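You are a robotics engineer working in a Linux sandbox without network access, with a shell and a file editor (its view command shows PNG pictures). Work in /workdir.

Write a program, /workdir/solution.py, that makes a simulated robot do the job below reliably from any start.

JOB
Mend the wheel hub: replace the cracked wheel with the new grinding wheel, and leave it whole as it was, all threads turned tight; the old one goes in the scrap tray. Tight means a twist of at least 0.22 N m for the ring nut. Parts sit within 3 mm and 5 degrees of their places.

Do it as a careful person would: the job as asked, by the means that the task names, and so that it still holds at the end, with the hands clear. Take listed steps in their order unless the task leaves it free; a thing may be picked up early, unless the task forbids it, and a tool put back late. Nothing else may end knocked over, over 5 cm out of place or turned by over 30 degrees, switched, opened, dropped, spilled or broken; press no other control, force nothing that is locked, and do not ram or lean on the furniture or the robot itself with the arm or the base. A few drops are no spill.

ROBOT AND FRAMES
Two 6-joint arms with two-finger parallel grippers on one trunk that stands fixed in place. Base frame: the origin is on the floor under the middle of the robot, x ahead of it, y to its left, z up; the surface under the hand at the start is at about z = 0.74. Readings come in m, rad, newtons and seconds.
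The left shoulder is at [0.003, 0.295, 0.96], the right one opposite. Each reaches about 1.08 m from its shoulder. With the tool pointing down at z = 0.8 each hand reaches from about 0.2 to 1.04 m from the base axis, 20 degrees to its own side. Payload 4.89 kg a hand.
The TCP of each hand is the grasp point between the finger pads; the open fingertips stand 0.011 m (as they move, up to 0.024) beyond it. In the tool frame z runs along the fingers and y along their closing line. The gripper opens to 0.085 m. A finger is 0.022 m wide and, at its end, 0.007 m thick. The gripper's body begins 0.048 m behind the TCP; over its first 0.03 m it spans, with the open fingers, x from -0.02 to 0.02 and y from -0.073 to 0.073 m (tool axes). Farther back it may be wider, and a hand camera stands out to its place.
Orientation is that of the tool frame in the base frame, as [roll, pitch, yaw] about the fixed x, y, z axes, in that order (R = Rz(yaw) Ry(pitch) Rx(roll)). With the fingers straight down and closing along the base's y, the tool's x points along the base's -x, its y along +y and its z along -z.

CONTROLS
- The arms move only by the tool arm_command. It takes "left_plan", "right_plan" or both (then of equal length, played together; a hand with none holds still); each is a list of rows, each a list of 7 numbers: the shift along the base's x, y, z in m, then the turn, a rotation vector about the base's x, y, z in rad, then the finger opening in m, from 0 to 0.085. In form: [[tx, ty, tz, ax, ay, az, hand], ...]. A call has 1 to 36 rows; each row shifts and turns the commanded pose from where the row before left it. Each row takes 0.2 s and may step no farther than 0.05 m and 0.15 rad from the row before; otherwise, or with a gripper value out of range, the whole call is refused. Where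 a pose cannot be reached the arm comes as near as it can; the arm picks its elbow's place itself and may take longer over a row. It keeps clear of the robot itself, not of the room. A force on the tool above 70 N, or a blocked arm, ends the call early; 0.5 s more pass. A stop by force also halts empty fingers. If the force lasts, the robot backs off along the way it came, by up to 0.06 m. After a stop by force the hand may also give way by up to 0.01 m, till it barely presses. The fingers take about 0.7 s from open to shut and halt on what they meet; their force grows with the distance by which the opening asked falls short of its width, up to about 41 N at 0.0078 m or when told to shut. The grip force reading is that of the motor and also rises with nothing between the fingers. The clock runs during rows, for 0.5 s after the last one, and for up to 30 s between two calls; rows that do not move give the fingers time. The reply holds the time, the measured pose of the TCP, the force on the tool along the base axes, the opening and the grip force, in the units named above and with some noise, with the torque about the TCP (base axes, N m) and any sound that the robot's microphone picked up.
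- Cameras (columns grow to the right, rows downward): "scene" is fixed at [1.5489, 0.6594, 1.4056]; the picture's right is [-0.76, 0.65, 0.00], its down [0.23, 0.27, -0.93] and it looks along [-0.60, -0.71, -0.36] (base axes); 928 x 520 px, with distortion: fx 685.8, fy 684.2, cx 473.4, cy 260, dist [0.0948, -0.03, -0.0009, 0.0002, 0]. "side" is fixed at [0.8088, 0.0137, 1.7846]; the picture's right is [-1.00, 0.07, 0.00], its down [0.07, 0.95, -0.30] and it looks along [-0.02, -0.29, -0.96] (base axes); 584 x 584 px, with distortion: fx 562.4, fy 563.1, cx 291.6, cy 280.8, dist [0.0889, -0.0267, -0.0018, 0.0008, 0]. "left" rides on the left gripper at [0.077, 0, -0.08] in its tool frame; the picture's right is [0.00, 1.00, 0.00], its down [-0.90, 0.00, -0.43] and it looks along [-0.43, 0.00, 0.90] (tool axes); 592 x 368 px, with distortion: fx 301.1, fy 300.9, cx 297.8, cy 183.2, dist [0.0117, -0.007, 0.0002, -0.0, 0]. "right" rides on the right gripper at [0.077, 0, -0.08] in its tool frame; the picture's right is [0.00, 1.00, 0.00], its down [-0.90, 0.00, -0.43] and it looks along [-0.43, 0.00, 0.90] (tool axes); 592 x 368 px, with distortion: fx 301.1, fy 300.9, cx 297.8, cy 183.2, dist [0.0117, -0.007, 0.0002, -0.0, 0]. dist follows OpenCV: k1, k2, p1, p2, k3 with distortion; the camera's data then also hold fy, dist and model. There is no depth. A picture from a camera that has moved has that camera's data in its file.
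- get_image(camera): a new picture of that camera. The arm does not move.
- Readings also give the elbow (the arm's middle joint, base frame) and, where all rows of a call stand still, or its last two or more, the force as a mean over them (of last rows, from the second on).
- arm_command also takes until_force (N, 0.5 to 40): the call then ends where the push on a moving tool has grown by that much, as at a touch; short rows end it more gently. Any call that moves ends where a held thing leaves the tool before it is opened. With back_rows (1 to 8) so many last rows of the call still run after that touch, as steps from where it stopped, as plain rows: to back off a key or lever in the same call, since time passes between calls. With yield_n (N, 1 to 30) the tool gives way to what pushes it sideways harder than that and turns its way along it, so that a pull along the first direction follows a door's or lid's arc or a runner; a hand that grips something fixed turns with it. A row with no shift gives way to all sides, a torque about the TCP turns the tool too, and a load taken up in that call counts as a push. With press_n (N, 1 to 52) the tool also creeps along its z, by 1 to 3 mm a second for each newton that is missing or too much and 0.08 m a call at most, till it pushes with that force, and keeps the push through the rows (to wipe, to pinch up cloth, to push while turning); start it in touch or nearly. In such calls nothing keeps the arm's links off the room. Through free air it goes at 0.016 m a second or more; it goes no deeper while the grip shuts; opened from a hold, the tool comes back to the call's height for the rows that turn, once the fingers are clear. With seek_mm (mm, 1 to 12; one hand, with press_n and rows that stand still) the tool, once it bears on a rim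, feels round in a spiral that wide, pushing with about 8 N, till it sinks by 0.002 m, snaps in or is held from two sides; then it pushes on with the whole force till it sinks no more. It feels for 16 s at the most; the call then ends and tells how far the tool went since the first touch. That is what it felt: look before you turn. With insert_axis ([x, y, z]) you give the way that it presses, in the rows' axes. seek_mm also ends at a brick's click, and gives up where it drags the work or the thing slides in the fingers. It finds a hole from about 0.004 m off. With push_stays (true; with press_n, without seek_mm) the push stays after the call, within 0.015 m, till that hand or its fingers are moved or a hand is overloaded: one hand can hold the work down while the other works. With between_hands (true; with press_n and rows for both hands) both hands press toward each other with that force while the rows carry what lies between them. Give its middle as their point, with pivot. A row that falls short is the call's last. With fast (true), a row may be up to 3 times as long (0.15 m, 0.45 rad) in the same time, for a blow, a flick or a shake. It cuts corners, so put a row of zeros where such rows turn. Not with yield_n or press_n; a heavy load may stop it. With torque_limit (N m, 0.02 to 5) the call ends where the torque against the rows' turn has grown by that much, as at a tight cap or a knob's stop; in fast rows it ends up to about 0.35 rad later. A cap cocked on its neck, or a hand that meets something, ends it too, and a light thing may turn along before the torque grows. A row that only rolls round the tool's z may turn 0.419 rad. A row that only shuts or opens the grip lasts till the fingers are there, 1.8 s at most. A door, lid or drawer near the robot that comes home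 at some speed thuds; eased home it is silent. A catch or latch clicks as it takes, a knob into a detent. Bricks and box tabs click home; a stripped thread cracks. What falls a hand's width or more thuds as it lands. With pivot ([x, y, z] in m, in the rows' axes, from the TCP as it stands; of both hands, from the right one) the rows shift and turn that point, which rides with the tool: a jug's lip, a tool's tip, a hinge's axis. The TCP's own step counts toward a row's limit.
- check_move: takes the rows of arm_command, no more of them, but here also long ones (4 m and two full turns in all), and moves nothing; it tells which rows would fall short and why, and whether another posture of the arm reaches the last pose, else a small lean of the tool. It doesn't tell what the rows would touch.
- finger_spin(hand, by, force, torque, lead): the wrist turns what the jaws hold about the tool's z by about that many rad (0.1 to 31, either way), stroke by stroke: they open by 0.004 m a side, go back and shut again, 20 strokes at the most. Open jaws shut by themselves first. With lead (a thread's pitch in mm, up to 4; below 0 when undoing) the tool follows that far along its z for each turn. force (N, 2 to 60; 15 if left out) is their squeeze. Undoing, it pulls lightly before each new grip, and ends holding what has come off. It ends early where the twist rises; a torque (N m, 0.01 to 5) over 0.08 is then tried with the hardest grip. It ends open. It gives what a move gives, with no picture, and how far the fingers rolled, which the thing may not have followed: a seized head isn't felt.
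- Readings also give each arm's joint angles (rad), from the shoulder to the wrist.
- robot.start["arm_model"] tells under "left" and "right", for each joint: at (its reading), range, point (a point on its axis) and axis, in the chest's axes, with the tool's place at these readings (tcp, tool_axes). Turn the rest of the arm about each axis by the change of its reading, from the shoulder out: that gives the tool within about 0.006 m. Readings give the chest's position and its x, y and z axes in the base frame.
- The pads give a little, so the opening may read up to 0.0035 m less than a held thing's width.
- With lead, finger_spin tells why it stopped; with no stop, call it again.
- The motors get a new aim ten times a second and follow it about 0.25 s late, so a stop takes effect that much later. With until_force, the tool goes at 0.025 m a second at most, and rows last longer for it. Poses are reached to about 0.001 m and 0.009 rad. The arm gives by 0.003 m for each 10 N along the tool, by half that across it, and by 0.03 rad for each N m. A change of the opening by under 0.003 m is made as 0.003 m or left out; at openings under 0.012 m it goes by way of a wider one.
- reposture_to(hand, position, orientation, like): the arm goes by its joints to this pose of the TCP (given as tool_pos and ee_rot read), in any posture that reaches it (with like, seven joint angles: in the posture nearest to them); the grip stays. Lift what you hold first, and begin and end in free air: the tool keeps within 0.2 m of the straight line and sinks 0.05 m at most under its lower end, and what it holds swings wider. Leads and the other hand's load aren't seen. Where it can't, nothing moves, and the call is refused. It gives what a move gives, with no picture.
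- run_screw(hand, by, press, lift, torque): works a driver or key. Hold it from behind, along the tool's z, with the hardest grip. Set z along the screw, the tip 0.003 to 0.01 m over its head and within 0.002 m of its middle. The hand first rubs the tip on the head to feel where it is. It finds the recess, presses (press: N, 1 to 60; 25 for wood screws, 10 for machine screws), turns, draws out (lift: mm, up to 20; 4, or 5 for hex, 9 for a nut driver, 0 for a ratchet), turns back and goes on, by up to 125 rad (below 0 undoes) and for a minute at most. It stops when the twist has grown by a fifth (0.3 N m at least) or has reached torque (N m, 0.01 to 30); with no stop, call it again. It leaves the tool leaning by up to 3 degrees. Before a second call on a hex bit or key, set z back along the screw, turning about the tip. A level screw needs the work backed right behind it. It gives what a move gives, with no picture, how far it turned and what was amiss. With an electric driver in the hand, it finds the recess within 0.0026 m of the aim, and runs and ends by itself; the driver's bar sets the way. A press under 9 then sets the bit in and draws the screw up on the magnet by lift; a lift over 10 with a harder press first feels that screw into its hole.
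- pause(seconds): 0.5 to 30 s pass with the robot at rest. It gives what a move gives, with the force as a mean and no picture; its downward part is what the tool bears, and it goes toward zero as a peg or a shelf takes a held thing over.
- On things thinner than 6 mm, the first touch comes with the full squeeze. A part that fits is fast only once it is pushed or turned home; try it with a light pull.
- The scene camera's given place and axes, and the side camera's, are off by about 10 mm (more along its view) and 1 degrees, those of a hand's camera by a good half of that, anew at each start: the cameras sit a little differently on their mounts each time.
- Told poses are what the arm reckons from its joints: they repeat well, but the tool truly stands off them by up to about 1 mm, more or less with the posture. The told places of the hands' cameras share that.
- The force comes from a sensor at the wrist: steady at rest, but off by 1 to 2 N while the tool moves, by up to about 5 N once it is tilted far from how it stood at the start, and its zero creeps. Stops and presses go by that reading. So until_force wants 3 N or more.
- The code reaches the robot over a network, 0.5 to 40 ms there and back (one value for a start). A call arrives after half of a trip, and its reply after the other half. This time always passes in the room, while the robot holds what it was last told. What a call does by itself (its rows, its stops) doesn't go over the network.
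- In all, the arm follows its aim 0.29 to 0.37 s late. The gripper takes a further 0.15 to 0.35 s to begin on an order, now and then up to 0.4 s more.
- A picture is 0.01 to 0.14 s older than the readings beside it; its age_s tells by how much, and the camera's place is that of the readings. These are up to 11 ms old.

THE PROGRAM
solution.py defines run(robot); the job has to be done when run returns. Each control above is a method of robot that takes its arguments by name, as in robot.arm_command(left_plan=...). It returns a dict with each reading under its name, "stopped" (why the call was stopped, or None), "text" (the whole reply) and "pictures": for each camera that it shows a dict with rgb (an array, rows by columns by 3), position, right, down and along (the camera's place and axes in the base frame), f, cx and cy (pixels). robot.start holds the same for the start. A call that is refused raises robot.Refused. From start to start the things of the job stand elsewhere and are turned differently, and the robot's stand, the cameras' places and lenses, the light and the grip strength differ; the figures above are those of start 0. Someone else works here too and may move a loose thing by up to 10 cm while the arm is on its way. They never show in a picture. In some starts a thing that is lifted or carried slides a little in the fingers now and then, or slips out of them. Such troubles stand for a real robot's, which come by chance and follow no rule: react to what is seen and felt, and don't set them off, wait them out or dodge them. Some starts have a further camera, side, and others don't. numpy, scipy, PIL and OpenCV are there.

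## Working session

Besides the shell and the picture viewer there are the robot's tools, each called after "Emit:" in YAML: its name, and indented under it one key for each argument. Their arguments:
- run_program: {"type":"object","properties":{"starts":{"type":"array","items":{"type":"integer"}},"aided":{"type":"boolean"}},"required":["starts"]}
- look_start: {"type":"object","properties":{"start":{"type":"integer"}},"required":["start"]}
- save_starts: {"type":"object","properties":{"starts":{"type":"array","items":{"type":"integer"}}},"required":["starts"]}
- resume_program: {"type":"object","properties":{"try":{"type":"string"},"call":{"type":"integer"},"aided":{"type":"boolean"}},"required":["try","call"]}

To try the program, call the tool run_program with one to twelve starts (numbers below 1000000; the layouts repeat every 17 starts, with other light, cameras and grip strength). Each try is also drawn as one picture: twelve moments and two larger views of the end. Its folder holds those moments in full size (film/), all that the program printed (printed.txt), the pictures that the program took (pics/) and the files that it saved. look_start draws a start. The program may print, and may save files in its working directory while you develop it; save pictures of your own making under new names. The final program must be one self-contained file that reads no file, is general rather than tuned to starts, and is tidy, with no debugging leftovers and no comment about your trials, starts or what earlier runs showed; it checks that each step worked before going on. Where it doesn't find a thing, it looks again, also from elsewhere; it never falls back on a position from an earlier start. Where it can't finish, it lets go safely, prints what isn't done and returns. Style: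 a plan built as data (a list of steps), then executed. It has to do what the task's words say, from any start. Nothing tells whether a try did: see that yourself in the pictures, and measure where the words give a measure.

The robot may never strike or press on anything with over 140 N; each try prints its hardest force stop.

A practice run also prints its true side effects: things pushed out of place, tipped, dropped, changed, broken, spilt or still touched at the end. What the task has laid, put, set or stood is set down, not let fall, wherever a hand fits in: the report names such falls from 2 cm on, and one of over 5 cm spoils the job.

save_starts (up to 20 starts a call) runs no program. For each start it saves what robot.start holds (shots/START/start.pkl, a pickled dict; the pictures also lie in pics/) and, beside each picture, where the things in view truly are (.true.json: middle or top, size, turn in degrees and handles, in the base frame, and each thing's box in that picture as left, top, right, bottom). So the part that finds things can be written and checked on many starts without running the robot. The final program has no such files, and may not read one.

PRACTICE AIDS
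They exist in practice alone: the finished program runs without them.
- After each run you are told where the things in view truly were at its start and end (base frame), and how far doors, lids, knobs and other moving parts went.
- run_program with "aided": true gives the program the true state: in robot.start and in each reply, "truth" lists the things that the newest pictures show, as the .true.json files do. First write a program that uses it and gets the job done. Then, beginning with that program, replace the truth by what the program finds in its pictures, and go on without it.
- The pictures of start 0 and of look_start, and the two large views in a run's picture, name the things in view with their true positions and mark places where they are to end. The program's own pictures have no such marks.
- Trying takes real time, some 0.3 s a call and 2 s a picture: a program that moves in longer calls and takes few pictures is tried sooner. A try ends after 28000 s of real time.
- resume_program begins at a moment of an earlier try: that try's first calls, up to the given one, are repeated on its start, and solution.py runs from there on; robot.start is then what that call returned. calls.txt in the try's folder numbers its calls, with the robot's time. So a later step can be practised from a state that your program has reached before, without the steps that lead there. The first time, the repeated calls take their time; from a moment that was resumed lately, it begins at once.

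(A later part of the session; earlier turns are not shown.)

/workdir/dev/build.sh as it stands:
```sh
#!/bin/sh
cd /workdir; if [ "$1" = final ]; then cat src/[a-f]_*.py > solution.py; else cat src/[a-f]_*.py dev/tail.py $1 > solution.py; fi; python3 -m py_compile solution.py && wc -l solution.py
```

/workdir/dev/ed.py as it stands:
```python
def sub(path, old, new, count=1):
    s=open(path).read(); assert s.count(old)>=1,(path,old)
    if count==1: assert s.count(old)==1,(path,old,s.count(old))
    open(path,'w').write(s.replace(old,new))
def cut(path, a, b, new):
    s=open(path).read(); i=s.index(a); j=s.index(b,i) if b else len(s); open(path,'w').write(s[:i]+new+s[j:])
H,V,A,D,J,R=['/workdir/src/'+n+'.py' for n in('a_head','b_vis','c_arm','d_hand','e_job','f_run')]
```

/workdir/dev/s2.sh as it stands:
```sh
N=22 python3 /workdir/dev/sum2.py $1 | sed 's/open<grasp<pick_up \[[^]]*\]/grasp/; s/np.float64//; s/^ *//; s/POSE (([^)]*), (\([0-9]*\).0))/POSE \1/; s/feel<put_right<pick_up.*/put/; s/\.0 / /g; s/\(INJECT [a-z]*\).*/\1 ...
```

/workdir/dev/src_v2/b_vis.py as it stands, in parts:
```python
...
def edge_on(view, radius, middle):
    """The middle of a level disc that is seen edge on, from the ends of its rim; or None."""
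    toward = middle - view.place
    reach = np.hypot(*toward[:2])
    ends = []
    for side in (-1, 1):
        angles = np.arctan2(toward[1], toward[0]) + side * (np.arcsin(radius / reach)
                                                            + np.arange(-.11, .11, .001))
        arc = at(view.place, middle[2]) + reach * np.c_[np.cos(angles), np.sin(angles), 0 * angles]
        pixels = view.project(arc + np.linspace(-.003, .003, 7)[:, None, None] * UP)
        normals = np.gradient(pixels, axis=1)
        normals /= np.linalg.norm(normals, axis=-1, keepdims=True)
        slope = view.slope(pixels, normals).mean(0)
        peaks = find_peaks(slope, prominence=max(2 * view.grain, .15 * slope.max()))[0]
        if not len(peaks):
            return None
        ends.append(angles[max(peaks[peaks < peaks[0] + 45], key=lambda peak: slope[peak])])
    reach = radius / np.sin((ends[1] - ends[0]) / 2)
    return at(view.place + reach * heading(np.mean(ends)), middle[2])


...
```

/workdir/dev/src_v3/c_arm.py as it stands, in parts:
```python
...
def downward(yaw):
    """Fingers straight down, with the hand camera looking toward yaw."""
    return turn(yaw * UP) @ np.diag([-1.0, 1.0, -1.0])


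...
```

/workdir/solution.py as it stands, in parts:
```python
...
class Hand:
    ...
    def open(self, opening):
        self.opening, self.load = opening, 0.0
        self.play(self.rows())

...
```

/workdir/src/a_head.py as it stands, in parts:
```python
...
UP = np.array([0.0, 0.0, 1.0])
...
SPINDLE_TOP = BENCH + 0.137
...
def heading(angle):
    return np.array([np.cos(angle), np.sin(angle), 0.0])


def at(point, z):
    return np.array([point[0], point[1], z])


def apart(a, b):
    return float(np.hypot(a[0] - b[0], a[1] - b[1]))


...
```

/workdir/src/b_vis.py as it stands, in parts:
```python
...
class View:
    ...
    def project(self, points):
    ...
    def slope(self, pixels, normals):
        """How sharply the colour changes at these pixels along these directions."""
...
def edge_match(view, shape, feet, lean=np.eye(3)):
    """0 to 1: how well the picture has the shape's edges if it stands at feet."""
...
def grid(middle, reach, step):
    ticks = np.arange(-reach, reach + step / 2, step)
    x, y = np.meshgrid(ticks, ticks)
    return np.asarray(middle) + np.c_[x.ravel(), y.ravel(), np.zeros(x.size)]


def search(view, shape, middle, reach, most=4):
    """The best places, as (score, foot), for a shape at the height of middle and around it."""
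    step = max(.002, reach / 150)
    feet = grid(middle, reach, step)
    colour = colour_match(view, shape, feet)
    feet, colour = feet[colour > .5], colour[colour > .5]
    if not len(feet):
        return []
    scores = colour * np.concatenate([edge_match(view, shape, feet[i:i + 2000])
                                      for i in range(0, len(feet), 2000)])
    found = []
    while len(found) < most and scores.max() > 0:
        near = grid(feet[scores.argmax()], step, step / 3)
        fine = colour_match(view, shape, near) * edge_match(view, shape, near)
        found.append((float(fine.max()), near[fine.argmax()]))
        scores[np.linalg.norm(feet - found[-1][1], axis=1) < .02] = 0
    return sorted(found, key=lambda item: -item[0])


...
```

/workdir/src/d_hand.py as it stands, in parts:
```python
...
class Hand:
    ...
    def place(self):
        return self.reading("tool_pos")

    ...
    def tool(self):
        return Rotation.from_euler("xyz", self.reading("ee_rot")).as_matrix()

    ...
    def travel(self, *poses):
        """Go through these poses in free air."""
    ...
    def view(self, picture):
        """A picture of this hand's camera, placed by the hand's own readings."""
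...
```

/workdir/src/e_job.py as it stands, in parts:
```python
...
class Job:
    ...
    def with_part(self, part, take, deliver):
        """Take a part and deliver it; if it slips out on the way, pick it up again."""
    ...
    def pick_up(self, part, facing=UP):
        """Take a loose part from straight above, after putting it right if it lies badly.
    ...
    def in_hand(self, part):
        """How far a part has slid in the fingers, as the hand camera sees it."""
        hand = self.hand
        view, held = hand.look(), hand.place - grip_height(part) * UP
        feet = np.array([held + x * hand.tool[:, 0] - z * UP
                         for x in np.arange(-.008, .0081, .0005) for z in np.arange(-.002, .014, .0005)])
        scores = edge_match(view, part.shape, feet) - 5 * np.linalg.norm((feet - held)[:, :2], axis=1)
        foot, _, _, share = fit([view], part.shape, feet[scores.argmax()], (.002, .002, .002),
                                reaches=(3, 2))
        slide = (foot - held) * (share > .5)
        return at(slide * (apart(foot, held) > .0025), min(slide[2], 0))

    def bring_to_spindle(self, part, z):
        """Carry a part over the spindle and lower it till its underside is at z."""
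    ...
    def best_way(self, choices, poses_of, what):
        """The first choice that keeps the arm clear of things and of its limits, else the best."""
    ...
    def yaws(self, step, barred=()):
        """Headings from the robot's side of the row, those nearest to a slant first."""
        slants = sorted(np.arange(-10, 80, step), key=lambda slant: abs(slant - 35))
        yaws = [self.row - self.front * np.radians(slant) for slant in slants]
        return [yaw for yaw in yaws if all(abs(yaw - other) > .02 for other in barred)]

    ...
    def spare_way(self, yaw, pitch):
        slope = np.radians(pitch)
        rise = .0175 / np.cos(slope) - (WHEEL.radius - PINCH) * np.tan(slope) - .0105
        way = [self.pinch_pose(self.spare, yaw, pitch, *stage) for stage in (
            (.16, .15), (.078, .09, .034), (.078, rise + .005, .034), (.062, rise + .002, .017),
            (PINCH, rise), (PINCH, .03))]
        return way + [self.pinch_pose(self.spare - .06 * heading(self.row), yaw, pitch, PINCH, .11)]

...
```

Emit:
run_program:
  starts: [1,2,5,7,10,13]
  aided: true

```text
start 1: the program ran to its end; ended at 1243 s after 805 calls; force stops 0; side effects: none; picture: runs/037_start1/film.png
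truly, at the start (base frame, m): grinding wheel middle [1.09, -0.23, 0.807], turned -180.0 degrees; outer flange middle [0.85, -0.24, 0.834], turned -180.0 degrees; thrust washer middle [0.85, -0.24, 0.847], turned -180.0 degrees; ring nut middle [0.85, -0.24, 0.857], turned 180.0 degrees; nose cap middle [0.85, -0.24, 0.873], turned -180.0 degrees; cracked wheel middle [0.85, -0.24, 0.817], turned 180.0 degrees; hub tray top [0.6, -0.24, 0.744], turned -180.0 degrees; scrap tray middle [0.6, -0.24, 0.752], turned -180.0 degrees; leaflet middle [0.95, -0.49, 0.873], turned -172.0 degrees
truly, at the end (base frame, m): grinding wheel middle [0.85, -0.24, 0.817], turned 166.0 degrees; outer flange middle [0.851, -0.24, 0.834], turned 174.0 degrees; thrust washer middle [0.851, -0.24, 0.847], turned 179.0 degrees; ring nut middle [0.85, -0.24, 0.857], turned 144.0 degrees; nose cap middle [0.85, -0.24, 0.873], turned 83.0 degrees; cracked wheel middle [0.602, -0.238, 0.751], turned -141.0 degrees; hub tray top [0.591, -0.238, 0.744], turned 180.0 degrees; scrap tray middle [0.591, -0.238, 0.752], turned 180.0 degrees; leaflet middle [0.95, -0.49, 0.873], turned -172.0 degrees
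The nut slipped out of the fingers; looking for it.
The flange slipped out of the fingers; looking for it.
The washer slipped out of the fingers; looking for it.
The nut slipped out of the fingers; looking for it.
The nut slipped out of the fingers; looking for it.
The nut holds a twist of 0.42 N m.
The cap slipped out of the fingers; looking for it.
The new wheel is on, the hub is whole and tight, and the old wheel is in the tray.

start 2: the program ran to its end; ended at 924 s after 652 calls; force stops 0; side effects: none; picture: runs/037_start2/film.png
truly, at the start (base frame, m): grinding wheel middle [1.04, -0.23, 0.807], turned -180.0 degrees; outer flange middle [0.8, -0.24, 0.834], turned -180.0 degrees; thrust washer middle [0.8, -0.24, 0.847], turned -180.0 degrees; ring nut middle [0.8, -0.24, 0.857], turned 180.0 degrees; nose cap middle [0.8, -0.24, 0.873], turned -180.0 degrees; cracked wheel middle [0.8, -0.24, 0.817], turned 180.0 degrees; hub tray top [0.55, -0.24, 0.744], turned -180.0 degrees
truly, at the end (base frame, m): grinding wheel middle [0.8, -0.24, 0.817], turned 171.0 degrees; outer flange middle [0.8, -0.24, 0.834], turned 178.0 degrees; thrust washer middle [0.8, -0.239, 0.847], turned 180.0 degrees; ring nut middle [0.8, -0.24, 0.857], turned 82.0 degrees; nose cap middle [0.8, -0.24, 0.873], turned 178.0 degrees; cracked wheel middle [0.562, -0.239, 0.751], turned -133.0 degrees; hub tray top [0.55, -0.24, 0.744], turned -180.0 degrees; scrap tray middle [0.55, -0.24, 0.752], turned -180.0 degrees; leaflet middle [0.869, -0.487, 0.873], turned -179.0 degrees
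The nut slipped out of the fingers; looking for it.
The flange slipped out of the fingers; looking for it.
The washer slipped out of the fingers; looking for it.
The nut slipped out of the fingers; looking for it.
The nut holds a twist of 0.40 N m.
The cap slipped out of the fingers; looking for it.
The new wheel is on, the hub is whole and tight, and the old wheel is in the tray.

start 5: the program ran to its end; ended at 1402 s after 900 calls; force stops 0; side effects: none; picture: runs/037_start5/film.png
truly, at the start (base frame, m): grinding wheel middle [1.04, -0.23, 0.807], turned -180.0 degrees; outer flange middle [0.8, -0.24, 0.834], turned -180.0 degrees; thrust washer middle [0.8, -0.24, 0.847], turned -180.0 degrees; ring nut middle [0.8, -0.24, 0.857], turned -180.0 degrees; nose cap middle [0.8, -0.24, 0.873], turned -180.0 degrees; cracked wheel middle [0.8, -0.24, 0.817], turned -180.0 degrees; hub tray top [0.55, -0.24, 0.744], turned -180.0 degrees; leaflet middle [0.758, -0.491, 0.873], turned 175.0 degrees; scrap tray middle [0.55, -0.24, 0.752], turned -180.0 degrees
truly, at the end (base frame, m): grinding wheel middle [0.8, -0.24, 0.817], turned 171.0 degrees; outer flange middle [0.801, -0.24, 0.834], turned 180.0 degrees; thrust washer middle [0.801, -0.24, 0.847], turned -162.0 degrees; ring nut middle [0.8, -0.24, 0.857], turned 105.0 degrees; nose cap middle [0.8, -0.24, 0.873], turned 47.0 degrees; cracked wheel middle [0.559, -0.244, 0.751], turned -175.0 degrees; hub tray top [0.552, -0.238, 0.744], turned 180.0 degrees; scrap tray middle [0.552, -0.238, 0.752], turned 180.0 degrees; leaflet middle [0.758, -0.491, 0.873], turned 175.0 degrees
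The nut slipped out of the fingers; looking for it.
The nut slipped out of the fingers; looking for it.
The nut slipped out of the fingers; looking for it.
The flange slipped out of the fingers; looking for it.
The washer slipped out of the fingers; looking for it.
The washer slipped out of the fingers; looking for it.
The nut slipped out of the fingers; looking for it.
The nut holds a twist of 0.39 N m.
The cap slipped out of the fingers; looking for it.
The new wheel is on, the hub is whole and tight, and the old wheel is in the tray.

start 7: the program ran to its end; ended at 1273 s after 863 calls; force stops 0; side effects: none; picture: runs/037_start7/film.png
truly, at the start (base frame, m): grinding wheel middle [1.09, -0.28, 0.807], turned -180.0 degrees; outer flange middle [0.85, -0.29, 0.834], turned -180.0 degrees; thrust washer middle [0.85, -0.29, 0.847], turned -180.0 degrees; ring nut middle [0.85, -0.29, 0.857], turned -180.0 degrees; nose cap middle [0.85, -0.29, 0.873], turned -180.0 degrees; cracked wheel middle [0.85, -0.29, 0.817], turned -180.0 degrees; hub tray top [0.6, -0.29, 0.744], turned -180.0 degrees; leaflet middle [0.825, -0.533, 0.873], turned -176.0 degrees; scrap tray middle [0.6, -0.29, 0.752], turned -180.0 degrees
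truly, at the end (base frame, m): grinding wheel middle [0.85, -0.289, 0.817], turned 164.0 degrees; outer flange middle [0.85, -0.29, 0.834], turned 178.0 degrees; thrust washer middle [0.849, -0.29, 0.847], turned 106.0 degrees; ring nut middle [0.85, -0.29, 0.857], turned 1.0 degrees; nose cap middle [0.85, -0.29, 0.873], turned 180.0 degrees; cracked wheel middle [0.611, -0.3, 0.751], turned -179.0 degrees; hub tray top [0.6, -0.29, 0.744], turned -180.0 degrees; scrap tray middle [0.6, -0.29, 0.752], turned -180.0 degrees; leaflet middle [0.825, -0.533, 0.873], turned -176.0 degrees
The nut slipped out of the fingers; looking for it.
The flange slipped out of the fingers; looking for it.
The washer slipped out of the fingers; looking for it.
The nut slipped out of the fingers; looking for it.
The nut slipped out of the fingers; looking for it.
The nut holds a twist of 0.41 N m.
The cap slipped out of the fingers; looking for it.
The new wheel is on, the hub is whole and tight, and the old wheel is in the tray.

start 10: the program ran to its end; ended at 1292 s after 863 calls; force stops 0; side effects: none; picture: runs/037_start10/film.png
truly, at the start (base frame, m): grinding wheel middle [1.09, -0.18, 0.807], turned -180.0 degrees; outer flange middle [0.85, -0.19, 0.834], turned -180.0 degrees; thrust washer middle [0.85, -0.19, 0.847], turned -180.0 degrees; ring nut middle [0.85, -0.19, 0.857], turned 180.0 degrees; nose cap middle [0.85, -0.19, 0.873], turned -180.0 degrees; cracked wheel middle [0.85, -0.19, 0.817], turned 180.0 degrees; hub tray top [0.6, -0.19, 0.744], turned -180.0 degrees; scrap tray middle [0.6, -0.19, 0.752], turned -180.0 degrees
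truly, at the end (base frame, m): grinding wheel middle [0.851, -0.19, 0.817], turned 160.0 degrees; outer flange middle [0.85, -0.19, 0.834], turned 179.0 degrees; thrust washer middle [0.851, -0.19, 0.847], turned 179.0 degrees; ring nut middle [0.85, -0.19, 0.857], turned 80.0 degrees; nose cap middle [0.756, -0.193, 0.756], turned -166.0 degrees; cracked wheel middle [0.609, -0.195, 0.751], turned -175.0 degrees; hub tray top [0.599, -0.19, 0.744], turned -180.0 degrees; scrap tray middle [0.599, -0.19, 0.752], turned -180.0 degrees; leaflet middle [0.828, -0.448, 0.873], turned 178.0 degrees
The nut slipped out of the fingers; looking for it.
The flange slipped out of the fingers; looking for it.
The washer slipped out of the fingers; looking for it.
The nut slipped out of the fingers; looking for it.
The nut slipped out of the fingers; looking for it.
The nut slipped out of the fingers; looking for it.
The nut holds a twist of 0.40 N m.
The cap slipped out of the fingers; looking for it.
Couldn't push the cap on: the hand can't get at the cap.
Not done: push the cap on; check the hub and the tray.

start 13: the program ran to its end; ended at 1366 s after 877 calls; force stops 0; side effects: none; picture: runs/037_start13/film.png
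truly, at the start (base frame, m): grinding wheel middle [1.09, -0.28, 0.807], turned -180.0 degrees; outer flange middle [0.85, -0.29, 0.834], turned -180.0 degrees; thrust washer middle [0.85, -0.29, 0.847], turned -180.0 degrees; ring nut middle [0.85, -0.29, 0.857], turned -180.0 degrees; nose cap middle [0.85, -0.29, 0.873], turned -180.0 degrees; cracked wheel middle [0.85, -0.29, 0.817], turned -180.0 degrees; hub tray top [0.6, -0.29, 0.744], turned -180.0 degrees; scrap tray middle [0.6, -0.29, 0.752], turned -180.0 degrees
truly, at the end (base frame, m): grinding wheel middle [0.85, -0.29, 0.817], turned 169.0 degrees; outer flange middle [0.85, -0.289, 0.834], turned 176.0 degrees; thrust washer middle [0.85, -0.29, 0.847], turned 178.0 degrees; ring nut middle [0.85, -0.29, 0.857], turned -154.0 degrees; nose cap middle [0.85, -0.29, 0.873], turned 173.0 degrees; cracked wheel middle [0.61, -0.286, 0.751], turned -129.0 degrees; hub tray top [0.599, -0.29, 0.744], turned -180.0 degrees; scrap tray middle [0.599, -0.29, 0.752], turned -180.0 degrees; leaflet middle [0.945, -0.488, 0.873], turned 178.0 degrees
The nut slipped out of the fingers; looking for it.
The washer slipped out of the fingers; looking for it.
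The washer slipped out of the fingers; looking for it.
The flange slipped out of the fingers; looking for it.
The flange slipped out of the fingers; looking for it.
The washer slipped out of the fingers; looking for it.
The nut slipped out of the fingers; looking for it.
The nut holds a twist of 0.39 N m.
The cap slipped out of the fingers; looking for it.
The new wheel is on, the hub is whole and tight, and the old wheel is in the tray.
```

```bash
cd /workdir && rm -rf dev/src_v4 && cp -r src dev/src_v4 && awk 'length>100{print FILENAME":"FNR": "$0}' src/*.py | sed 's/^src.//' ; dev/build.sh final; python3 -m pyflakes solution.py 2>&1 | head; python3 - <<'E'
import re
s=open('/workdir/solution.py').read()
for n in set(re.findall(r'def (\w+)',s))|set(re.findall(r'\b([A-Z_]{3,})\b',s))|set(re.findall(r'self\.(\w+)',s)):
    if len(re.findall(r'\b'+n+r'\b',s))<2: print('unused',n)
E
```

```text
b_vis.py:70:         flat = cv2.undistortPoints(((pixels - self.centre) / self.focus)[:, None], np.eye(3), self.dist)
b_vis.py:237:     middles = np.concatenate([grid(near + z * UP, span, span / 6) for z in np.linspace(-span, span, 9)])
b_vis.py:271:         return np.concatenate([(view.project(point) - pixel) / 2 for view, pixel in sights] + [values])
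b_vis.py:288:     peaks, found = find_peaks(view.slope(pixels, normals).mean(0), prominence=3 * view.grain, wlen=13)
b_vis.py:332:     for patch in cv2.findContours(np.uint8(marked & known), cv2.RETR_LIST, cv2.CHAIN_APPROX_NONE)[0]:
c_arm.py:61:         fold = (out ** 2 + up ** 2 - self.upper ** 2 - self.lower ** 2) / (2 * self.upper * self.lower)
d_hand.py:149:             (half - .001, tip), (half + .010, tip), (half - .001, tip - .04), (half + .018, tip - .04))]
e_job.py:77:                 other.travel((at(other.place, max(other.place[2], 1.15)), None), (rest, downward(0)))
e_job.py:116:         """The best (score, ...) that finder gets from the pictures so far, or else from new ones."""
e_job.py:256:         return [(at(here, max(z, here[2])), None), (at(place, max(z, place[2])), tool), (place, tool)]
e_job.py:295:         if ((hand.place - self.tray) @ heading(self.row)) * ((place - self.tray) @ heading(self.row)) < -.01:
e_job.py:373:                    for x in (-.011, .011) for side in (-1, 1) for out, back in ((.0125, 0), (.018, .03))]
e_job.py:400:         """The grip that is nearest along the part's axis, has room and isn't along a barred line."""
e_job.py:434:             middle = spot + (shape.radius * np.sin(tilt) + shape.height / 2 * abs(np.cos(tilt))) * UP
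e_job.py:451:         """Lower what the hand holds till the TCP is at z, feeling for the spindle where it stops."""
e_job.py:468:                          for x in np.arange(-.008, .0081, .0005) for z in np.arange(-.002, .014, .0005)])
e_job.py:469:         scores = edge_match(view, part.shape, feet) - 5 * np.linalg.norm((feet - held)[:, :2], axis=1)
e_job.py:503:         self.with_part(part, lambda: self.pick_up(part), lambda: self.bring_to_spindle(part, part.seat))
e_job.py:682:         for pitch, opening, edge, back in ((24, .014, .16, 0), (24, .014, .061, 0), (24, .032, .061, 0),
e_job.py:683:                                            (36, .05, .051, 0), (48, .066, .042, 0), (60, .07, .033, 0),
e_job.py:805:             choice = self.best_way([(yaw, pitch) for pitch in (8, 10, 12) for yaw in self.yaws(2, barred)],
e_job.py:806:                                    lambda *choice: (self.spare_way(*choice), .035), "reach the new wheel")
e_job.py:982:         high = (SPINDLE_TOP if any(apart(point, self.hub) < .11 for point in line) else foot[2]) + .05
1838 solution.py
python3.13: No module named pyflakes
unused run
unused BORDER_CONSTANT
unused RETR_EXTERNAL
unused RETR_LIST
```

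```bash
cd /workdir && cat > /tmp/e.py <<'E'
import sys; sys.path.insert(0,'/workdir/dev')
from ed import *
sub(V,'''        flat = cv2.undistortPoints(((pixels - self.centre) / self.focus)[:, None], np.eye(3), self.dist)
''','''        bent = (pixels - self.centre) / self.focus
        flat = cv2.undistortPoints(bent[:, None], np.eye(3), self.dist)
''')
sub(V,'''    middles = np.concatenate([grid(near + z * UP, span, span / 6) for z in np.linspace(-span, span, 9)])
''','''    middles = np.concatenate([grid(near + z * UP, span, span / 6)
                              for z in np.linspace(-span, span, 9)])
''')
sub(V,'''        return np.concatenate([(view.project(point) - pixel) / 2 for view, pixel in sights] + [values])
''','''        errors = [(view.project(point) - pixel) / 2 for view, pixel in sights]
        return np.concatenate(errors + [values])
''')
sub(V,'''    peaks, found = find_peaks(view.slope(pixels, normals).mean(0), prominence=3 * view.grain, wlen=13)
''','''    slope = view.slope(pixels, normals).mean(0)
    peaks, found = find_peaks(slope, prominence=3 * view.grain, wlen=13)
''')
sub(V,'''    found = []
    for patch in cv2.findContours(np.uint8(marked & known), cv2.RETR_LIST, cv2.CHAIN_APPROX_NONE)[0]:
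''','''    patches, _ = cv2.findContours(np.uint8(marked & known), cv2.RETR_LIST, cv2.CHAIN_APPROX_NONE)
    found = []
    for patch in patches:
''')
sub(A,'''        fold = (out ** 2 + up ** 2 - self.upper ** 2 - self.lower ** 2) / (2 * self.upper * self.lower)
''','''        fold = ((out ** 2 + up ** 2 - self.upper ** 2 - self.lower ** 2)
                / (2 * self.upper * self.lower))
''')
sub(D,'''            (half - .001, tip), (half + .010, tip), (half - .001, tip - .04), (half + .018, tip - .04))]
''','''            (half - .001, tip), (half + .010, tip),
            (half - .001, tip - .04), (half + .018, tip - .04))]
''')
sub(J,'''                other.travel((at(other.place, max(other.place[2], 1.15)), None), (rest, downward(0)))
''','''                raised = at(other.place, max(other.place[2], 1.15))
                other.travel((raised, None), (rest, downward(0)))
''')
sub(J,'"""The best (score, ...) that finder gets from the pictures so far, or else from new ones."""','"""The best (score, ...) that finder gets from the pictures so far, or from new ones."""')
sub(J,'''        return [(at(here, max(z, here[2])), None), (at(place, max(z, place[2])), tool), (place, tool)]
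''','''        return [(at(here, max(z, here[2])), None), (at(place, max(z, place[2])), tool),
                (place, tool)]
''')
sub(J,'''        if ((hand.place - self.tray) @ heading(self.row)) * ((place - self.tray) @ heading(self.row)) < -.01:
            stops.insert(1, self.tray)
''','''        tray_between = np.prod((stops - self.tray) @ heading(self.row)) < -.01
        if tray_between:
            stops.insert(1, self.tray)
''')
sub(J,'''                   for x in (-.011, .011) for side in (-1, 1) for out, back in ((.0125, 0), (.018, .03))]
''','''                   for x in (-.011, .011) for side in (-1, 1)
                   for out, back in ((.0125, 0), (.018, .03))]
''')
sub(J,'''"""The grip that is nearest along the part's axis, has room and isn't along a barred line."""''','''"""The grip nearest along the part's axis that has room and isn't along a barred line."""''')
sub(J,'''            middle = spot + (shape.radius * np.sin(tilt) + shape.height / 2 * abs(np.cos(tilt))) * UP
''','''            rise = shape.radius * np.sin(tilt) + shape.height / 2 * abs(np.cos(tilt))
            middle = spot + rise * UP
''')
sub(J,'"""Lower what the hand holds till the TCP is at z, feeling for the spindle where it stops."""','"""Lower what is held till the TCP is at z, feeling for the spindle where it stops."""')
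sub(J,'''        feet = np.array([held + x * hand.tool[:, 0] - z * UP
                         for x in np.arange(-.008, .0081, .0005) for z in np.arange(-.002, .014, .0005)])
        scores = edge_match(view, part.shape, feet) - 5 * np.linalg.norm((feet - held)[:, :2], axis=1)
''','''        feet = np.array([held + x * hand.tool[:, 0] - z * UP for x in np.arange(-.008, .0081, .0005)
                         for z in np.arange(-.002, .014, .0005)])
        aside = np.linalg.norm((feet - held)[:, :2], axis=1)
        scores = edge_match(view, part.shape, feet) - 5 * aside
''')
sub(J,'''        self.with_part(part, lambda: self.pick_up(part), lambda: self.bring_to_spindle(part, part.seat))
''','''        self.with_part(part, lambda: self.pick_up(part),
                       lambda: self.bring_to_spindle(part, part.seat))
''')
sub(J,'''        for pitch, opening, edge, back in ((24, .014, .16, 0), (24, .014, .061, 0), (24, .032, .061, 0),
                                           (36, .05, .051, 0), (48, .066, .042, 0), (60, .07, .033, 0),
                                           (60, .07, .033, .016), (60, .07, .12, .016)):
''','''        for pitch, opening, edge, back in (
                (24, .014, .16, 0), (24, .014, .061, 0), (24, .032, .061, 0), (36, .05, .051, 0),
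                (48, .066, .042, 0), (60, .07, .033, 0), (60, .07, .033, .016),
                (60, .07, .12, .016)):
''')
sub(J,'''            choice = self.best_way([(yaw, pitch) for pitch in (8, 10, 12) for yaw in self.yaws(2, barred)],
                                   lambda *choice: (self.spare_way(*choice), .035), "reach the new wheel")
''','''            choices = [(yaw, pitch) for pitch in (8, 10, 12) for yaw in self.yaws(2, barred)]
            choice = self.best_way(choices, lambda *choice: (self.spare_way(*choice), .035),
                                   "reach the new wheel")
''')
sub(J,'''        high = (SPINDLE_TOP if any(apart(point, self.hub) < .11 for point in line) else foot[2]) + .05
''','''        over_hub = any(apart(point, self.hub) < .11 for point in line)
        high = (SPINDLE_TOP if over_hub else foot[2]) + .05
''')
E
python3 /tmp/e.py; awk 'length>100{print FILENAME":"FNR": "$0}' src/*.py; dev/build.sh; cat dev/sum.py
```

```text
1915 solution.py
import sys,re,glob,numpy as np
for d in sorted(sum([glob.glob(f'/workdir/runs/{a}*') for a in sys.argv[1:]],[])):
    L=open(d+'/log.txt').read().split('\n'); out=[]
    step=''; last={}; prev=''
    for i,l in enumerate(L):
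        if l.startswith('=='): step=l[3:28]
        m=re.match(r'([\d.]+) (\S+)\s+p=(\[.*?\]) F=(\[.*?\]) Tz=(\S+) w=(\S+) (STOP)?',l)
        if m:
            who=m[2]; F=eval(m[4]); extra=re.findall(r"\[['\"].*",l); extra=extra[0] if extra else ''; extra=re.sub(r"'stops so far[^']*',?","",extra)
            exp=any(k in who for k in('set_down','lower_onto','push_home','nut_is_caught','tighten_nut<g','feel<feel_to<lay_in','feel<put_wheel','feel_to<travel',' travel<travel<go x'))
            if 'seek' in l: out.append(f"  {step} SEEK{re.findall(r'seek_mm.: (.+?)}',l)[0]} {m[1]} {re.findall(r'touch: (.*?])',l)}")
            elif m[7] and not exp or re.search('thud|crack|short|reach',extra) or max(map(abs,F))>14 and 'press' not in who: out.append(f'  {step} {l[:115]} {extra[:150]}')
            elif 'open<grasp' in who and min(abs(float(m[6])-w) for w in(.014,.032,.041,.044,.052,.0634))>.002: out.append(f'  {step} EMPTY {l[:115]}')
        if l.startswith('   T'):
            for n,c in re.findall(r'([a-z][a-z ]+?) (\[.*?\])',l[5:]): last[n.strip()]=np.array(eval(c))
            tl=dict((n.strip(),t) for n,t in re.findall(r'([a-z][a-z ]+?) \[.*?\] (t\w+)',l[5:]))
        if 'INJECT' in l: out.append('  '+l)
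        if 'WHEEL AT' in l: out.append(f"{l} new {last.get('grinding')}{tl.get('grinding')} old {last.get('cracked w')}{tl.get('cracked w')}")
        if 'WHEEL SLIDE' in l: out.append(f"  {l.strip()} true {last.get('grinding')}")
        if l.startswith('LOOK') and 'confirm' in l and 'confirm' not in prev: out.append(f'  {step} refind')
        if l.startswith('LOOK'): prev=l
        if 'Trouble' in l and 'raise' not in l or 'Error' in l or 'NOREACH' in l: out.append('  '+l[:200])
    print('##',d[14:]); print('\n'.join(out))
```

Emit:
run_program:
  starts: [12,19,30,6,4,32,33,34,35,36,37,38]
  aided: true

```text
start 12: the program ran to its end; ended at 697 s after 443 calls; force stops 0; side effects: none; picture: runs/038_start12/film.png
truly, at the start (base frame, m): grinding wheel middle [1.04, -0.28, 0.807], turned -180.0 degrees; outer flange middle [0.8, -0.29, 0.834], turned -180.0 degrees; thrust washer middle [0.8, -0.29, 0.847], turned -180.0 degrees; ring nut middle [0.8, -0.29, 0.857], turned 180.0 degrees; nose cap middle [0.8, -0.29, 0.873], turned -180.0 degrees; cracked wheel middle [0.8, -0.29, 0.817], turned 180.0 degrees; hub tray top [0.55, -0.29, 0.744], turned -180.0 degrees; scrap tray middle [0.55, -0.29, 0.752], turned -180.0 degrees
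truly, at the end (base frame, m): grinding wheel middle [0.8, -0.29, 0.817], turned 173.0 degrees; outer flange middle [0.8, -0.29, 0.834], turned -179.0 degrees; thrust washer middle [0.799, -0.29, 0.847], turned 177.0 degrees; ring nut middle [0.8, -0.29, 0.857], turned 76.0 degrees; nose cap middle [0.8, -0.29, 0.873], turned -180.0 degrees; cracked wheel middle [0.56, -0.296, 0.751], turned 179.0 degrees; hub tray top [0.55, -0.29, 0.744], turned 180.0 degrees; scrap tray middle [0.55, -0.29, 0.752], turned 180.0 degrees; leaflet middle [0.848, -0.547, 0.873], turned -174.0 degrees
The nut holds a twist of 0.39 N m.
The new wheel is on, the hub is whole and tight, and the old wheel is in the tray.

start 19: the program ran to its end; ended at 683 s after 487 calls; force stops 0; side effects: none; picture: runs/038_start19/film.png
truly, at the start (base frame, m): grinding wheel middle [1.04, -0.23, 0.807], turned -180.0 degrees; outer flange middle [0.8, -0.24, 0.834], turned -180.0 degrees; thrust washer middle [0.8, -0.24, 0.847], turned -180.0 degrees; ring nut middle [0.8, -0.24, 0.857], turned -180.0 degrees; nose cap middle [0.8, -0.24, 0.873], turned -180.0 degrees; cracked wheel middle [0.8, -0.24, 0.817], turned -180.0 degrees; hub tray top [0.55, -0.24, 0.744], turned -180.0 degrees; scrap tray middle [0.55, -0.24, 0.752], turned -180.0 degrees
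truly, at the end (base frame, m): grinding wheel middle [0.801, -0.24, 0.817], turned 173.0 degrees; outer flange middle [0.799, -0.24, 0.834], turned 180.0 degrees; thrust washer middle [0.8, -0.239, 0.847], turned 177.0 degrees; ring nut middle [0.8, -0.24, 0.857], turned 106.0 degrees; nose cap middle [0.8, -0.24, 0.873], turned 180.0 degrees; cracked wheel middle [0.559, -0.233, 0.751], turned -133.0 degrees; hub tray top [0.55, -0.24, 0.744], turned -180.0 degrees; scrap tray middle [0.55, -0.24, 0.752], turned -180.0 degrees; leaflet middle [0.869, -0.486, 0.873], turned -179.0 degrees
The nut slipped out of the fingers; looking for it.
The nut slipped out of the fingers; looking for it.
The nut holds a twist of 0.40 N m.
The new wheel is on, the hub is whole and tight, and the old wheel is in the tray.

start 30: the program ran to its end; ended at 371 s after 254 calls; force stops 0; side effects: none; picture: runs/038_start30/film.png
truly, at the start (base frame, m): grinding wheel middle [1.09, -0.28, 0.807], turned -180.0 degrees; outer flange middle [0.85, -0.29, 0.834], turned -180.0 degrees; thrust washer middle [0.85, -0.29, 0.847], turned -180.0 degrees; ring nut middle [0.85, -0.29, 0.857], turned -180.0 degrees; nose cap middle [0.85, -0.29, 0.873], turned -180.0 degrees; cracked wheel middle [0.85, -0.29, 0.817], turned -180.0 degrees; hub tray top [0.6, -0.29, 0.744], turned -180.0 degrees; scrap tray middle [0.6, -0.29, 0.752], turned -180.0 degrees
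truly, at the end (base frame, m): grinding wheel middle [0.987, -0.27, 0.815], turned -122.0 degrees; outer flange middle [0.36, -0.24, 0.75], turned 180.0 degrees; thrust washer middle [0.436, -0.38, 0.743], turned 177.0 degrees; ring nut middle [0.437, -0.293, 0.747], turned 106.0 degrees; nose cap middle [0.436, -0.192, 0.748], turned -180.0 degrees; cracked wheel middle [0.601, -0.293, 0.751], turned -177.0 degrees; hub tray top [0.592, -0.287, 0.744], turned -177.0 degrees; leaflet middle [0.945, -0.488, 0.873], turned 178.0 degrees; scrap tray middle [0.592, -0.287, 0.752], turned -177.0 degrees
The new wheel isn't where it should be; looking for it.
Couldn't put the new wheel on: the hand was stopped on its way.
Not done: put the new wheel on; put the flange on; put the washer on; set the nut on the thread; start the nut; tighten the nut; push the cap on; check the hub and the tray.

start 6: the program ran to its end; ended at 733 s after 464 calls; force stops 0; side effects: none; picture: runs/038_start6/film.png
truly, at the start (base frame, m): grinding wheel middle [1.04, -0.33, 0.807], turned -180.0 degrees; outer flange middle [0.8, -0.34, 0.834], turned -180.0 degrees; thrust washer middle [0.8, -0.34, 0.847], turned -180.0 degrees; ring nut middle [0.8, -0.34, 0.857], turned -180.0 degrees; nose cap middle [0.8, -0.34, 0.873], turned -180.0 degrees; cracked wheel middle [0.8, -0.34, 0.817], turned -180.0 degrees; hub tray top [0.55, -0.34, 0.744], turned -180.0 degrees; scrap tray middle [0.55, -0.34, 0.752], turned -180.0 degrees
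truly, at the end (base frame, m): grinding wheel middle [0.801, -0.34, 0.817], turned 172.0 degrees; outer flange middle [0.8, -0.34, 0.834], turned 180.0 degrees; thrust washer middle [0.8, -0.34, 0.847], turned -180.0 degrees; ring nut middle [0.8, -0.34, 0.857], turned 112.0 degrees; nose cap middle [0.8, -0.34, 0.873], turned 171.0 degrees; cracked wheel middle [0.559, -0.347, 0.751], turned -180.0 degrees; hub tray top [0.55, -0.34, 0.744], turned -180.0 degrees; scrap tray middle [0.55, -0.34, 0.752], turned -180.0 degrees; leaflet middle [0.863, -0.591, 0.873], turned -173.0 degrees
The washer slipped out of the fingers; looking for it.
The nut holds a twist of 0.40 N m.
The new wheel is on, the hub is whole and tight, and the old wheel is in the tray.

start 4: the program ran to its end; ended at 702 s after 452 calls; force stops 0; side effects: none; picture: runs/038_start4/film.png
truly, at the start (base frame, m): grinding wheel middle [1.04, -0.23, 0.807], turned -180.0 degrees; outer flange middle [0.8, -0.24, 0.834], turned -180.0 degrees; thrust washer middle [0.8, -0.24, 0.847], turned -180.0 degrees; ring nut middle [0.8, -0.24, 0.857], turned 180.0 degrees; nose cap middle [0.8, -0.24, 0.873], turned -180.0 degrees; cracked wheel middle [0.8, -0.24, 0.817], turned 180.0 degrees; hub tray top [0.55, -0.24, 0.744], turned -180.0 degrees; scrap tray middle [0.55, -0.24, 0.752], turned -180.0 degrees
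truly, at the end (base frame, m): grinding wheel middle [0.8, -0.241, 0.817], turned 179.0 degrees; outer flange middle [0.8, -0.24, 0.834], turned -180.0 degrees; thrust washer middle [0.8, -0.24, 0.847], turned 177.0 degrees; ring nut middle [0.8, -0.24, 0.857], turned -90.0 degrees; nose cap middle [0.8, -0.24, 0.873], turned 180.0 degrees; cracked wheel middle [0.56, -0.235, 0.751], turned -134.0 degrees; hub tray top [0.55, -0.24, 0.744], turned -180.0 degrees; scrap tray middle [0.55, -0.24, 0.752], turned -180.0 degrees; leaflet middle [0.84, -0.503, 0.873], turned -173.0 degrees
The nut slipped out of the fingers; looking for it.
The nut holds a twist of 0.40 N m.
The new wheel is on, the hub is whole and tight, and the old wheel is in the tray.

start 32: the program ran to its end; ended at 656 s after 438 calls; force stops 0; side effects: none; picture: runs/038_start32/film.png
truly, at the start (base frame, m): grinding wheel middle [0.969, 0.431, 0.807], turned -135.0 degrees; outer flange middle [0.806, 0.255, 0.834], turned -135.0 degrees; thrust washer middle [0.806, 0.255, 0.847], turned -135.0 degrees; ring nut middle [0.806, 0.255, 0.857], turned -135.0 degrees; nose cap middle [0.806, 0.255, 0.873], turned -135.0 degrees; cracked wheel middle [0.806, 0.255, 0.817], turned -135.0 degrees; hub tray top [0.629, 0.078, 0.744], turned -135.0 degrees; scrap tray middle [0.629, 0.078, 0.752], turned -135.0 degrees
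truly, at the end (base frame, m): grinding wheel middle [0.806, 0.255, 0.817], turned -144.0 degrees; outer flange middle [0.806, 0.254, 0.834], turned -135.0 degrees; thrust washer middle [0.805, 0.254, 0.847], turned -135.0 degrees; ring nut middle [0.806, 0.255, 0.857], turned -175.0 degrees; nose cap middle [0.806, 0.255, 0.873], turned -136.0 degrees; cracked wheel middle [0.641, 0.082, 0.751], turned -112.0 degrees; hub tray top [0.629, 0.078, 0.744], turned -135.0 degrees; scrap tray middle [0.629, 0.078, 0.752], turned -135.0 degrees; leaflet middle [1.02, 0.099, 0.873], turned -132.0 degrees
The nut holds a twist of 0.39 N m.
The new wheel is on, the hub is whole and tight, and the old wheel is in the tray.

start 33: the program ran to its end; ended at 653 s after 425 calls; force stops 0; side effects: none; picture: runs/038_start33/film.png
truly, at the start (base frame, m): grinding wheel middle [1.04, -0.28, 0.807], turned -180.0 degrees; outer flange middle [0.8, -0.29, 0.834], turned -180.0 degrees; thrust washer middle [0.8, -0.29, 0.847], turned -180.0 degrees; ring nut middle [0.8, -0.29, 0.857], turned -180.0 degrees; nose cap middle [0.8, -0.29, 0.873], turned -180.0 degrees; cracked wheel middle [0.8, -0.29, 0.817], turned -180.0 degrees; hub tray top [0.55, -0.29, 0.744], turned -180.0 degrees; scrap tray middle [0.55, -0.29, 0.752], turned -180.0 degrees
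truly, at the end (base frame, m): grinding wheel middle [0.801, -0.29, 0.817], turned 174.0 degrees; outer flange middle [0.801, -0.29, 0.834], turned -180.0 degrees; thrust washer middle [0.8, -0.29, 0.847], turned 180.0 degrees; ring nut middle [0.8, -0.29, 0.857], turned 110.0 degrees; nose cap middle [0.8, -0.29, 0.873], turned 180.0 degrees; cracked wheel middle [0.558, -0.295, 0.751], turned -178.0 degrees; hub tray top [0.55, -0.29, 0.744], turned -180.0 degrees; scrap tray middle [0.55, -0.29, 0.752], turned -180.0 degrees; leaflet middle [0.882, -0.529, 0.873], turned 175.0 degrees
The nut holds a twist of 0.39 N m.
The new wheel is on, the hub is whole and tight, and the old wheel is in the tray.

start 34: the program ran to its end; ended at 750 s after 479 calls; force stops 0; side effects: none; picture: runs/038_start34/film.png
truly, at the start (base frame, m): grinding wheel middle [1.09, -0.28, 0.807], turned -180.0 degrees; outer flange middle [0.85, -0.29, 0.834], turned -180.0 degrees; thrust washer middle [0.85, -0.29, 0.847], turned -180.0 degrees; ring nut middle [0.85, -0.29, 0.857], turned 180.0 degrees; nose cap middle [0.85, -0.29, 0.873], turned -180.0 degrees; cracked wheel middle [0.85, -0.29, 0.817], turned 180.0 degrees; hub tray top [0.6, -0.29, 0.744], turned -180.0 degrees; leaflet middle [0.784, -0.525, 0.873], turned -177.0 degrees; scrap tray middle [0.6, -0.29, 0.752], turned -180.0 degrees
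truly, at the end (base frame, m): grinding wheel middle [0.85, -0.29, 0.817], turned 162.0 degrees; outer flange middle [0.85, -0.29, 0.834], turned -180.0 degrees; thrust washer middle [0.85, -0.29, 0.847], turned 174.0 degrees; ring nut middle [0.85, -0.29, 0.857], turned 111.0 degrees; nose cap middle [0.85, -0.29, 0.873], turned 168.0 degrees; cracked wheel middle [0.611, -0.298, 0.751], turned 179.0 degrees; hub tray top [0.6, -0.29, 0.744], turned 180.0 degrees; scrap tray middle [0.6, -0.29, 0.752], turned 180.0 degrees; leaflet middle [0.784, -0.525, 0.873], turned -177.0 degrees
The flange slipped out of the fingers; looking for it.
The flange slipped out of the fingers; looking for it.
The nut holds a twist of 0.39 N m.
The new wheel is on, the hub is whole and tight, and the old wheel is in the tray.

start 35: the program ran to its end; ended at 665 s after 430 calls; force stops 0; side effects: none; picture: runs/038_start35/film.png
truly, at the start (base frame, m): grinding wheel middle [1.09, -0.23, 0.807], turned -180.0 degrees; outer flange middle [0.85, -0.24, 0.834], turned -180.0 degrees; thrust washer middle [0.85, -0.24, 0.847], turned -180.0 degrees; ring nut middle [0.85, -0.24, 0.857], turned 180.0 degrees; nose cap middle [0.85, -0.24, 0.873], turned -180.0 degrees; cracked wheel middle [0.85, -0.24, 0.817], turned 180.0 degrees; hub tray top [0.6, -0.24, 0.744], turned -180.0 degrees; scrap tray middle [0.6, -0.24, 0.752], turned -180.0 degrees
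truly, at the end (base frame, m): grinding wheel middle [0.85, -0.239, 0.817], turned 163.0 degrees; outer flange middle [0.849, -0.24, 0.834], turned 179.0 degrees; thrust washer middle [0.85, -0.24, 0.847], turned 180.0 degrees; ring nut middle [0.85, -0.24, 0.857], turned 100.0 degrees; nose cap middle [0.85, -0.24, 0.873], turned 179.0 degrees; cracked wheel middle [0.607, -0.247, 0.751], turned -178.0 degrees; hub tray top [0.6, -0.24, 0.744], turned 180.0 degrees; scrap tray middle [0.6, -0.24, 0.752], turned 180.0 degrees; leaflet middle [0.95, -0.49, 0.873], turned -172.0 degrees
The nut holds a twist of 0.58 N m.
The new wheel is on, the hub is whole and tight, and the old wheel is in the tray.

start 36: the program ran to its end; ended at 766 s after 517 calls; force stops 0; side effects: none; picture: runs/038_start36/film.png
truly, at the start (base frame, m): grinding wheel middle [1.04, -0.23, 0.807], turned -180.0 degrees; outer flange middle [0.8, -0.24, 0.834], turned -180.0 degrees; thrust washer middle [0.8, -0.24, 0.847], turned -180.0 degrees; ring nut middle [0.8, -0.24, 0.857], turned -180.0 degrees; nose cap middle [0.8, -0.24, 0.873], turned -180.0 degrees; cracked wheel middle [0.8, -0.24, 0.817], turned -180.0 degrees; hub tray top [0.55, -0.24, 0.744], turned -180.0 degrees; scrap tray middle [0.55, -0.24, 0.752], turned -180.0 degrees
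truly, at the end (base frame, m): grinding wheel middle [0.8, -0.24, 0.817], turned 171.0 degrees; outer flange middle [0.8, -0.24, 0.834], turned 177.0 degrees; thrust washer middle [0.8, -0.239, 0.847], turned -98.0 degrees; ring nut middle [0.8, -0.24, 0.857], turned 113.0 degrees; nose cap middle [0.8, -0.24, 0.873], turned 180.0 degrees; cracked wheel middle [0.56, -0.244, 0.751], turned -178.0 degrees; hub tray top [0.55, -0.24, 0.744], turned -180.0 degrees; scrap tray middle [0.55, -0.24, 0.752], turned -180.0 degrees; leaflet middle [0.869, -0.486, 0.873], turned -179.0 degrees
The washer slipped out of the fingers; looking for it.
The nut slipped out of the fingers; looking for it.
The nut holds a twist of 0.39 N m.
The new wheel is on, the hub is whole and tight, and the old wheel is in the tray.

start 37: the program ran to its end; ended at 674 s after 430 calls; force stops 0; side effects: none; picture: runs/038_start37/film.png
truly, at the start (base frame, m): grinding wheel middle [0.969, 0.431, 0.807], turned -135.0 degrees; outer flange middle [0.806, 0.255, 0.834], turned -135.0 degrees; thrust washer middle [0.806, 0.255, 0.847], turned -135.0 degrees; ring nut middle [0.806, 0.255, 0.857], turned -135.0 degrees; nose cap middle [0.806, 0.255, 0.873], turned -135.0 degrees; cracked wheel middle [0.806, 0.255, 0.817], turned -135.0 degrees; hub tray top [0.629, 0.078, 0.744], turned -135.0 degrees; scrap tray middle [0.629, 0.078, 0.752], turned -135.0 degrees
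truly, at the end (base frame, m): grinding wheel middle [0.806, 0.255, 0.817], turned -138.0 degrees; outer flange middle [0.806, 0.255, 0.834], turned -136.0 degrees; thrust washer middle [0.806, 0.254, 0.847], turned 179.0 degrees; ring nut middle [0.806, 0.255, 0.857], turned 179.0 degrees; nose cap middle [0.806, 0.255, 0.873], turned -135.0 degrees; cracked wheel middle [0.644, 0.082, 0.751], turned -117.0 degrees; hub tray top [0.629, 0.078, 0.744], turned -135.0 degrees; scrap tray middle [0.629, 0.078, 0.752], turned -135.0 degrees; leaflet middle [0.938, 0.017, 0.873], turned -138.0 degrees
The nut holds a twist of 0.47 N m.
The new wheel is on, the hub is whole and tight, and the old wheel is in the tray.

start 38: the program ran to its end; ended at 654 s after 439 calls; force stops 0; side effects: none; picture: runs/038_start38/film.png
truly, at the start (base frame, m): grinding wheel middle [1.04, -0.23, 0.807], turned -180.0 degrees; outer flange middle [0.8, -0.24, 0.834], turned -180.0 degrees; thrust washer middle [0.8, -0.24, 0.847], turned -180.0 degrees; ring nut middle [0.8, -0.24, 0.857], turned -180.0 degrees; nose cap middle [0.8, -0.24, 0.873], turned -180.0 degrees; cracked wheel middle [0.8, -0.24, 0.817], turned -180.0 degrees; hub tray top [0.55, -0.24, 0.744], turned -180.0 degrees; scrap tray middle [0.55, -0.24, 0.752], turned -180.0 degrees
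truly, at the end (base frame, m): grinding wheel middle [0.8, -0.239, 0.817], turned 174.0 degrees; outer flange middle [0.8, -0.24, 0.834], turned 178.0 degrees; thrust washer middle [0.8, -0.24, 0.847], turned -179.0 degrees; ring nut middle [0.8, -0.24, 0.857], turned 109.0 degrees; nose cap middle [0.8, -0.24, 0.873], turned 179.0 degrees; cracked wheel middle [0.558, -0.245, 0.751], turned -179.0 degrees; hub tray top [0.55, -0.24, 0.744], turned -180.0 degrees; scrap tray middle [0.55, -0.24, 0.752], turned -180.0 degrees; leaflet middle [0.84, -0.503, 0.873], turned -173.0 degrees
The nut holds a twist of 0.41 N m.
The new wheel is on, the hub is whole and tight, and the old wheel is in the tray.
```

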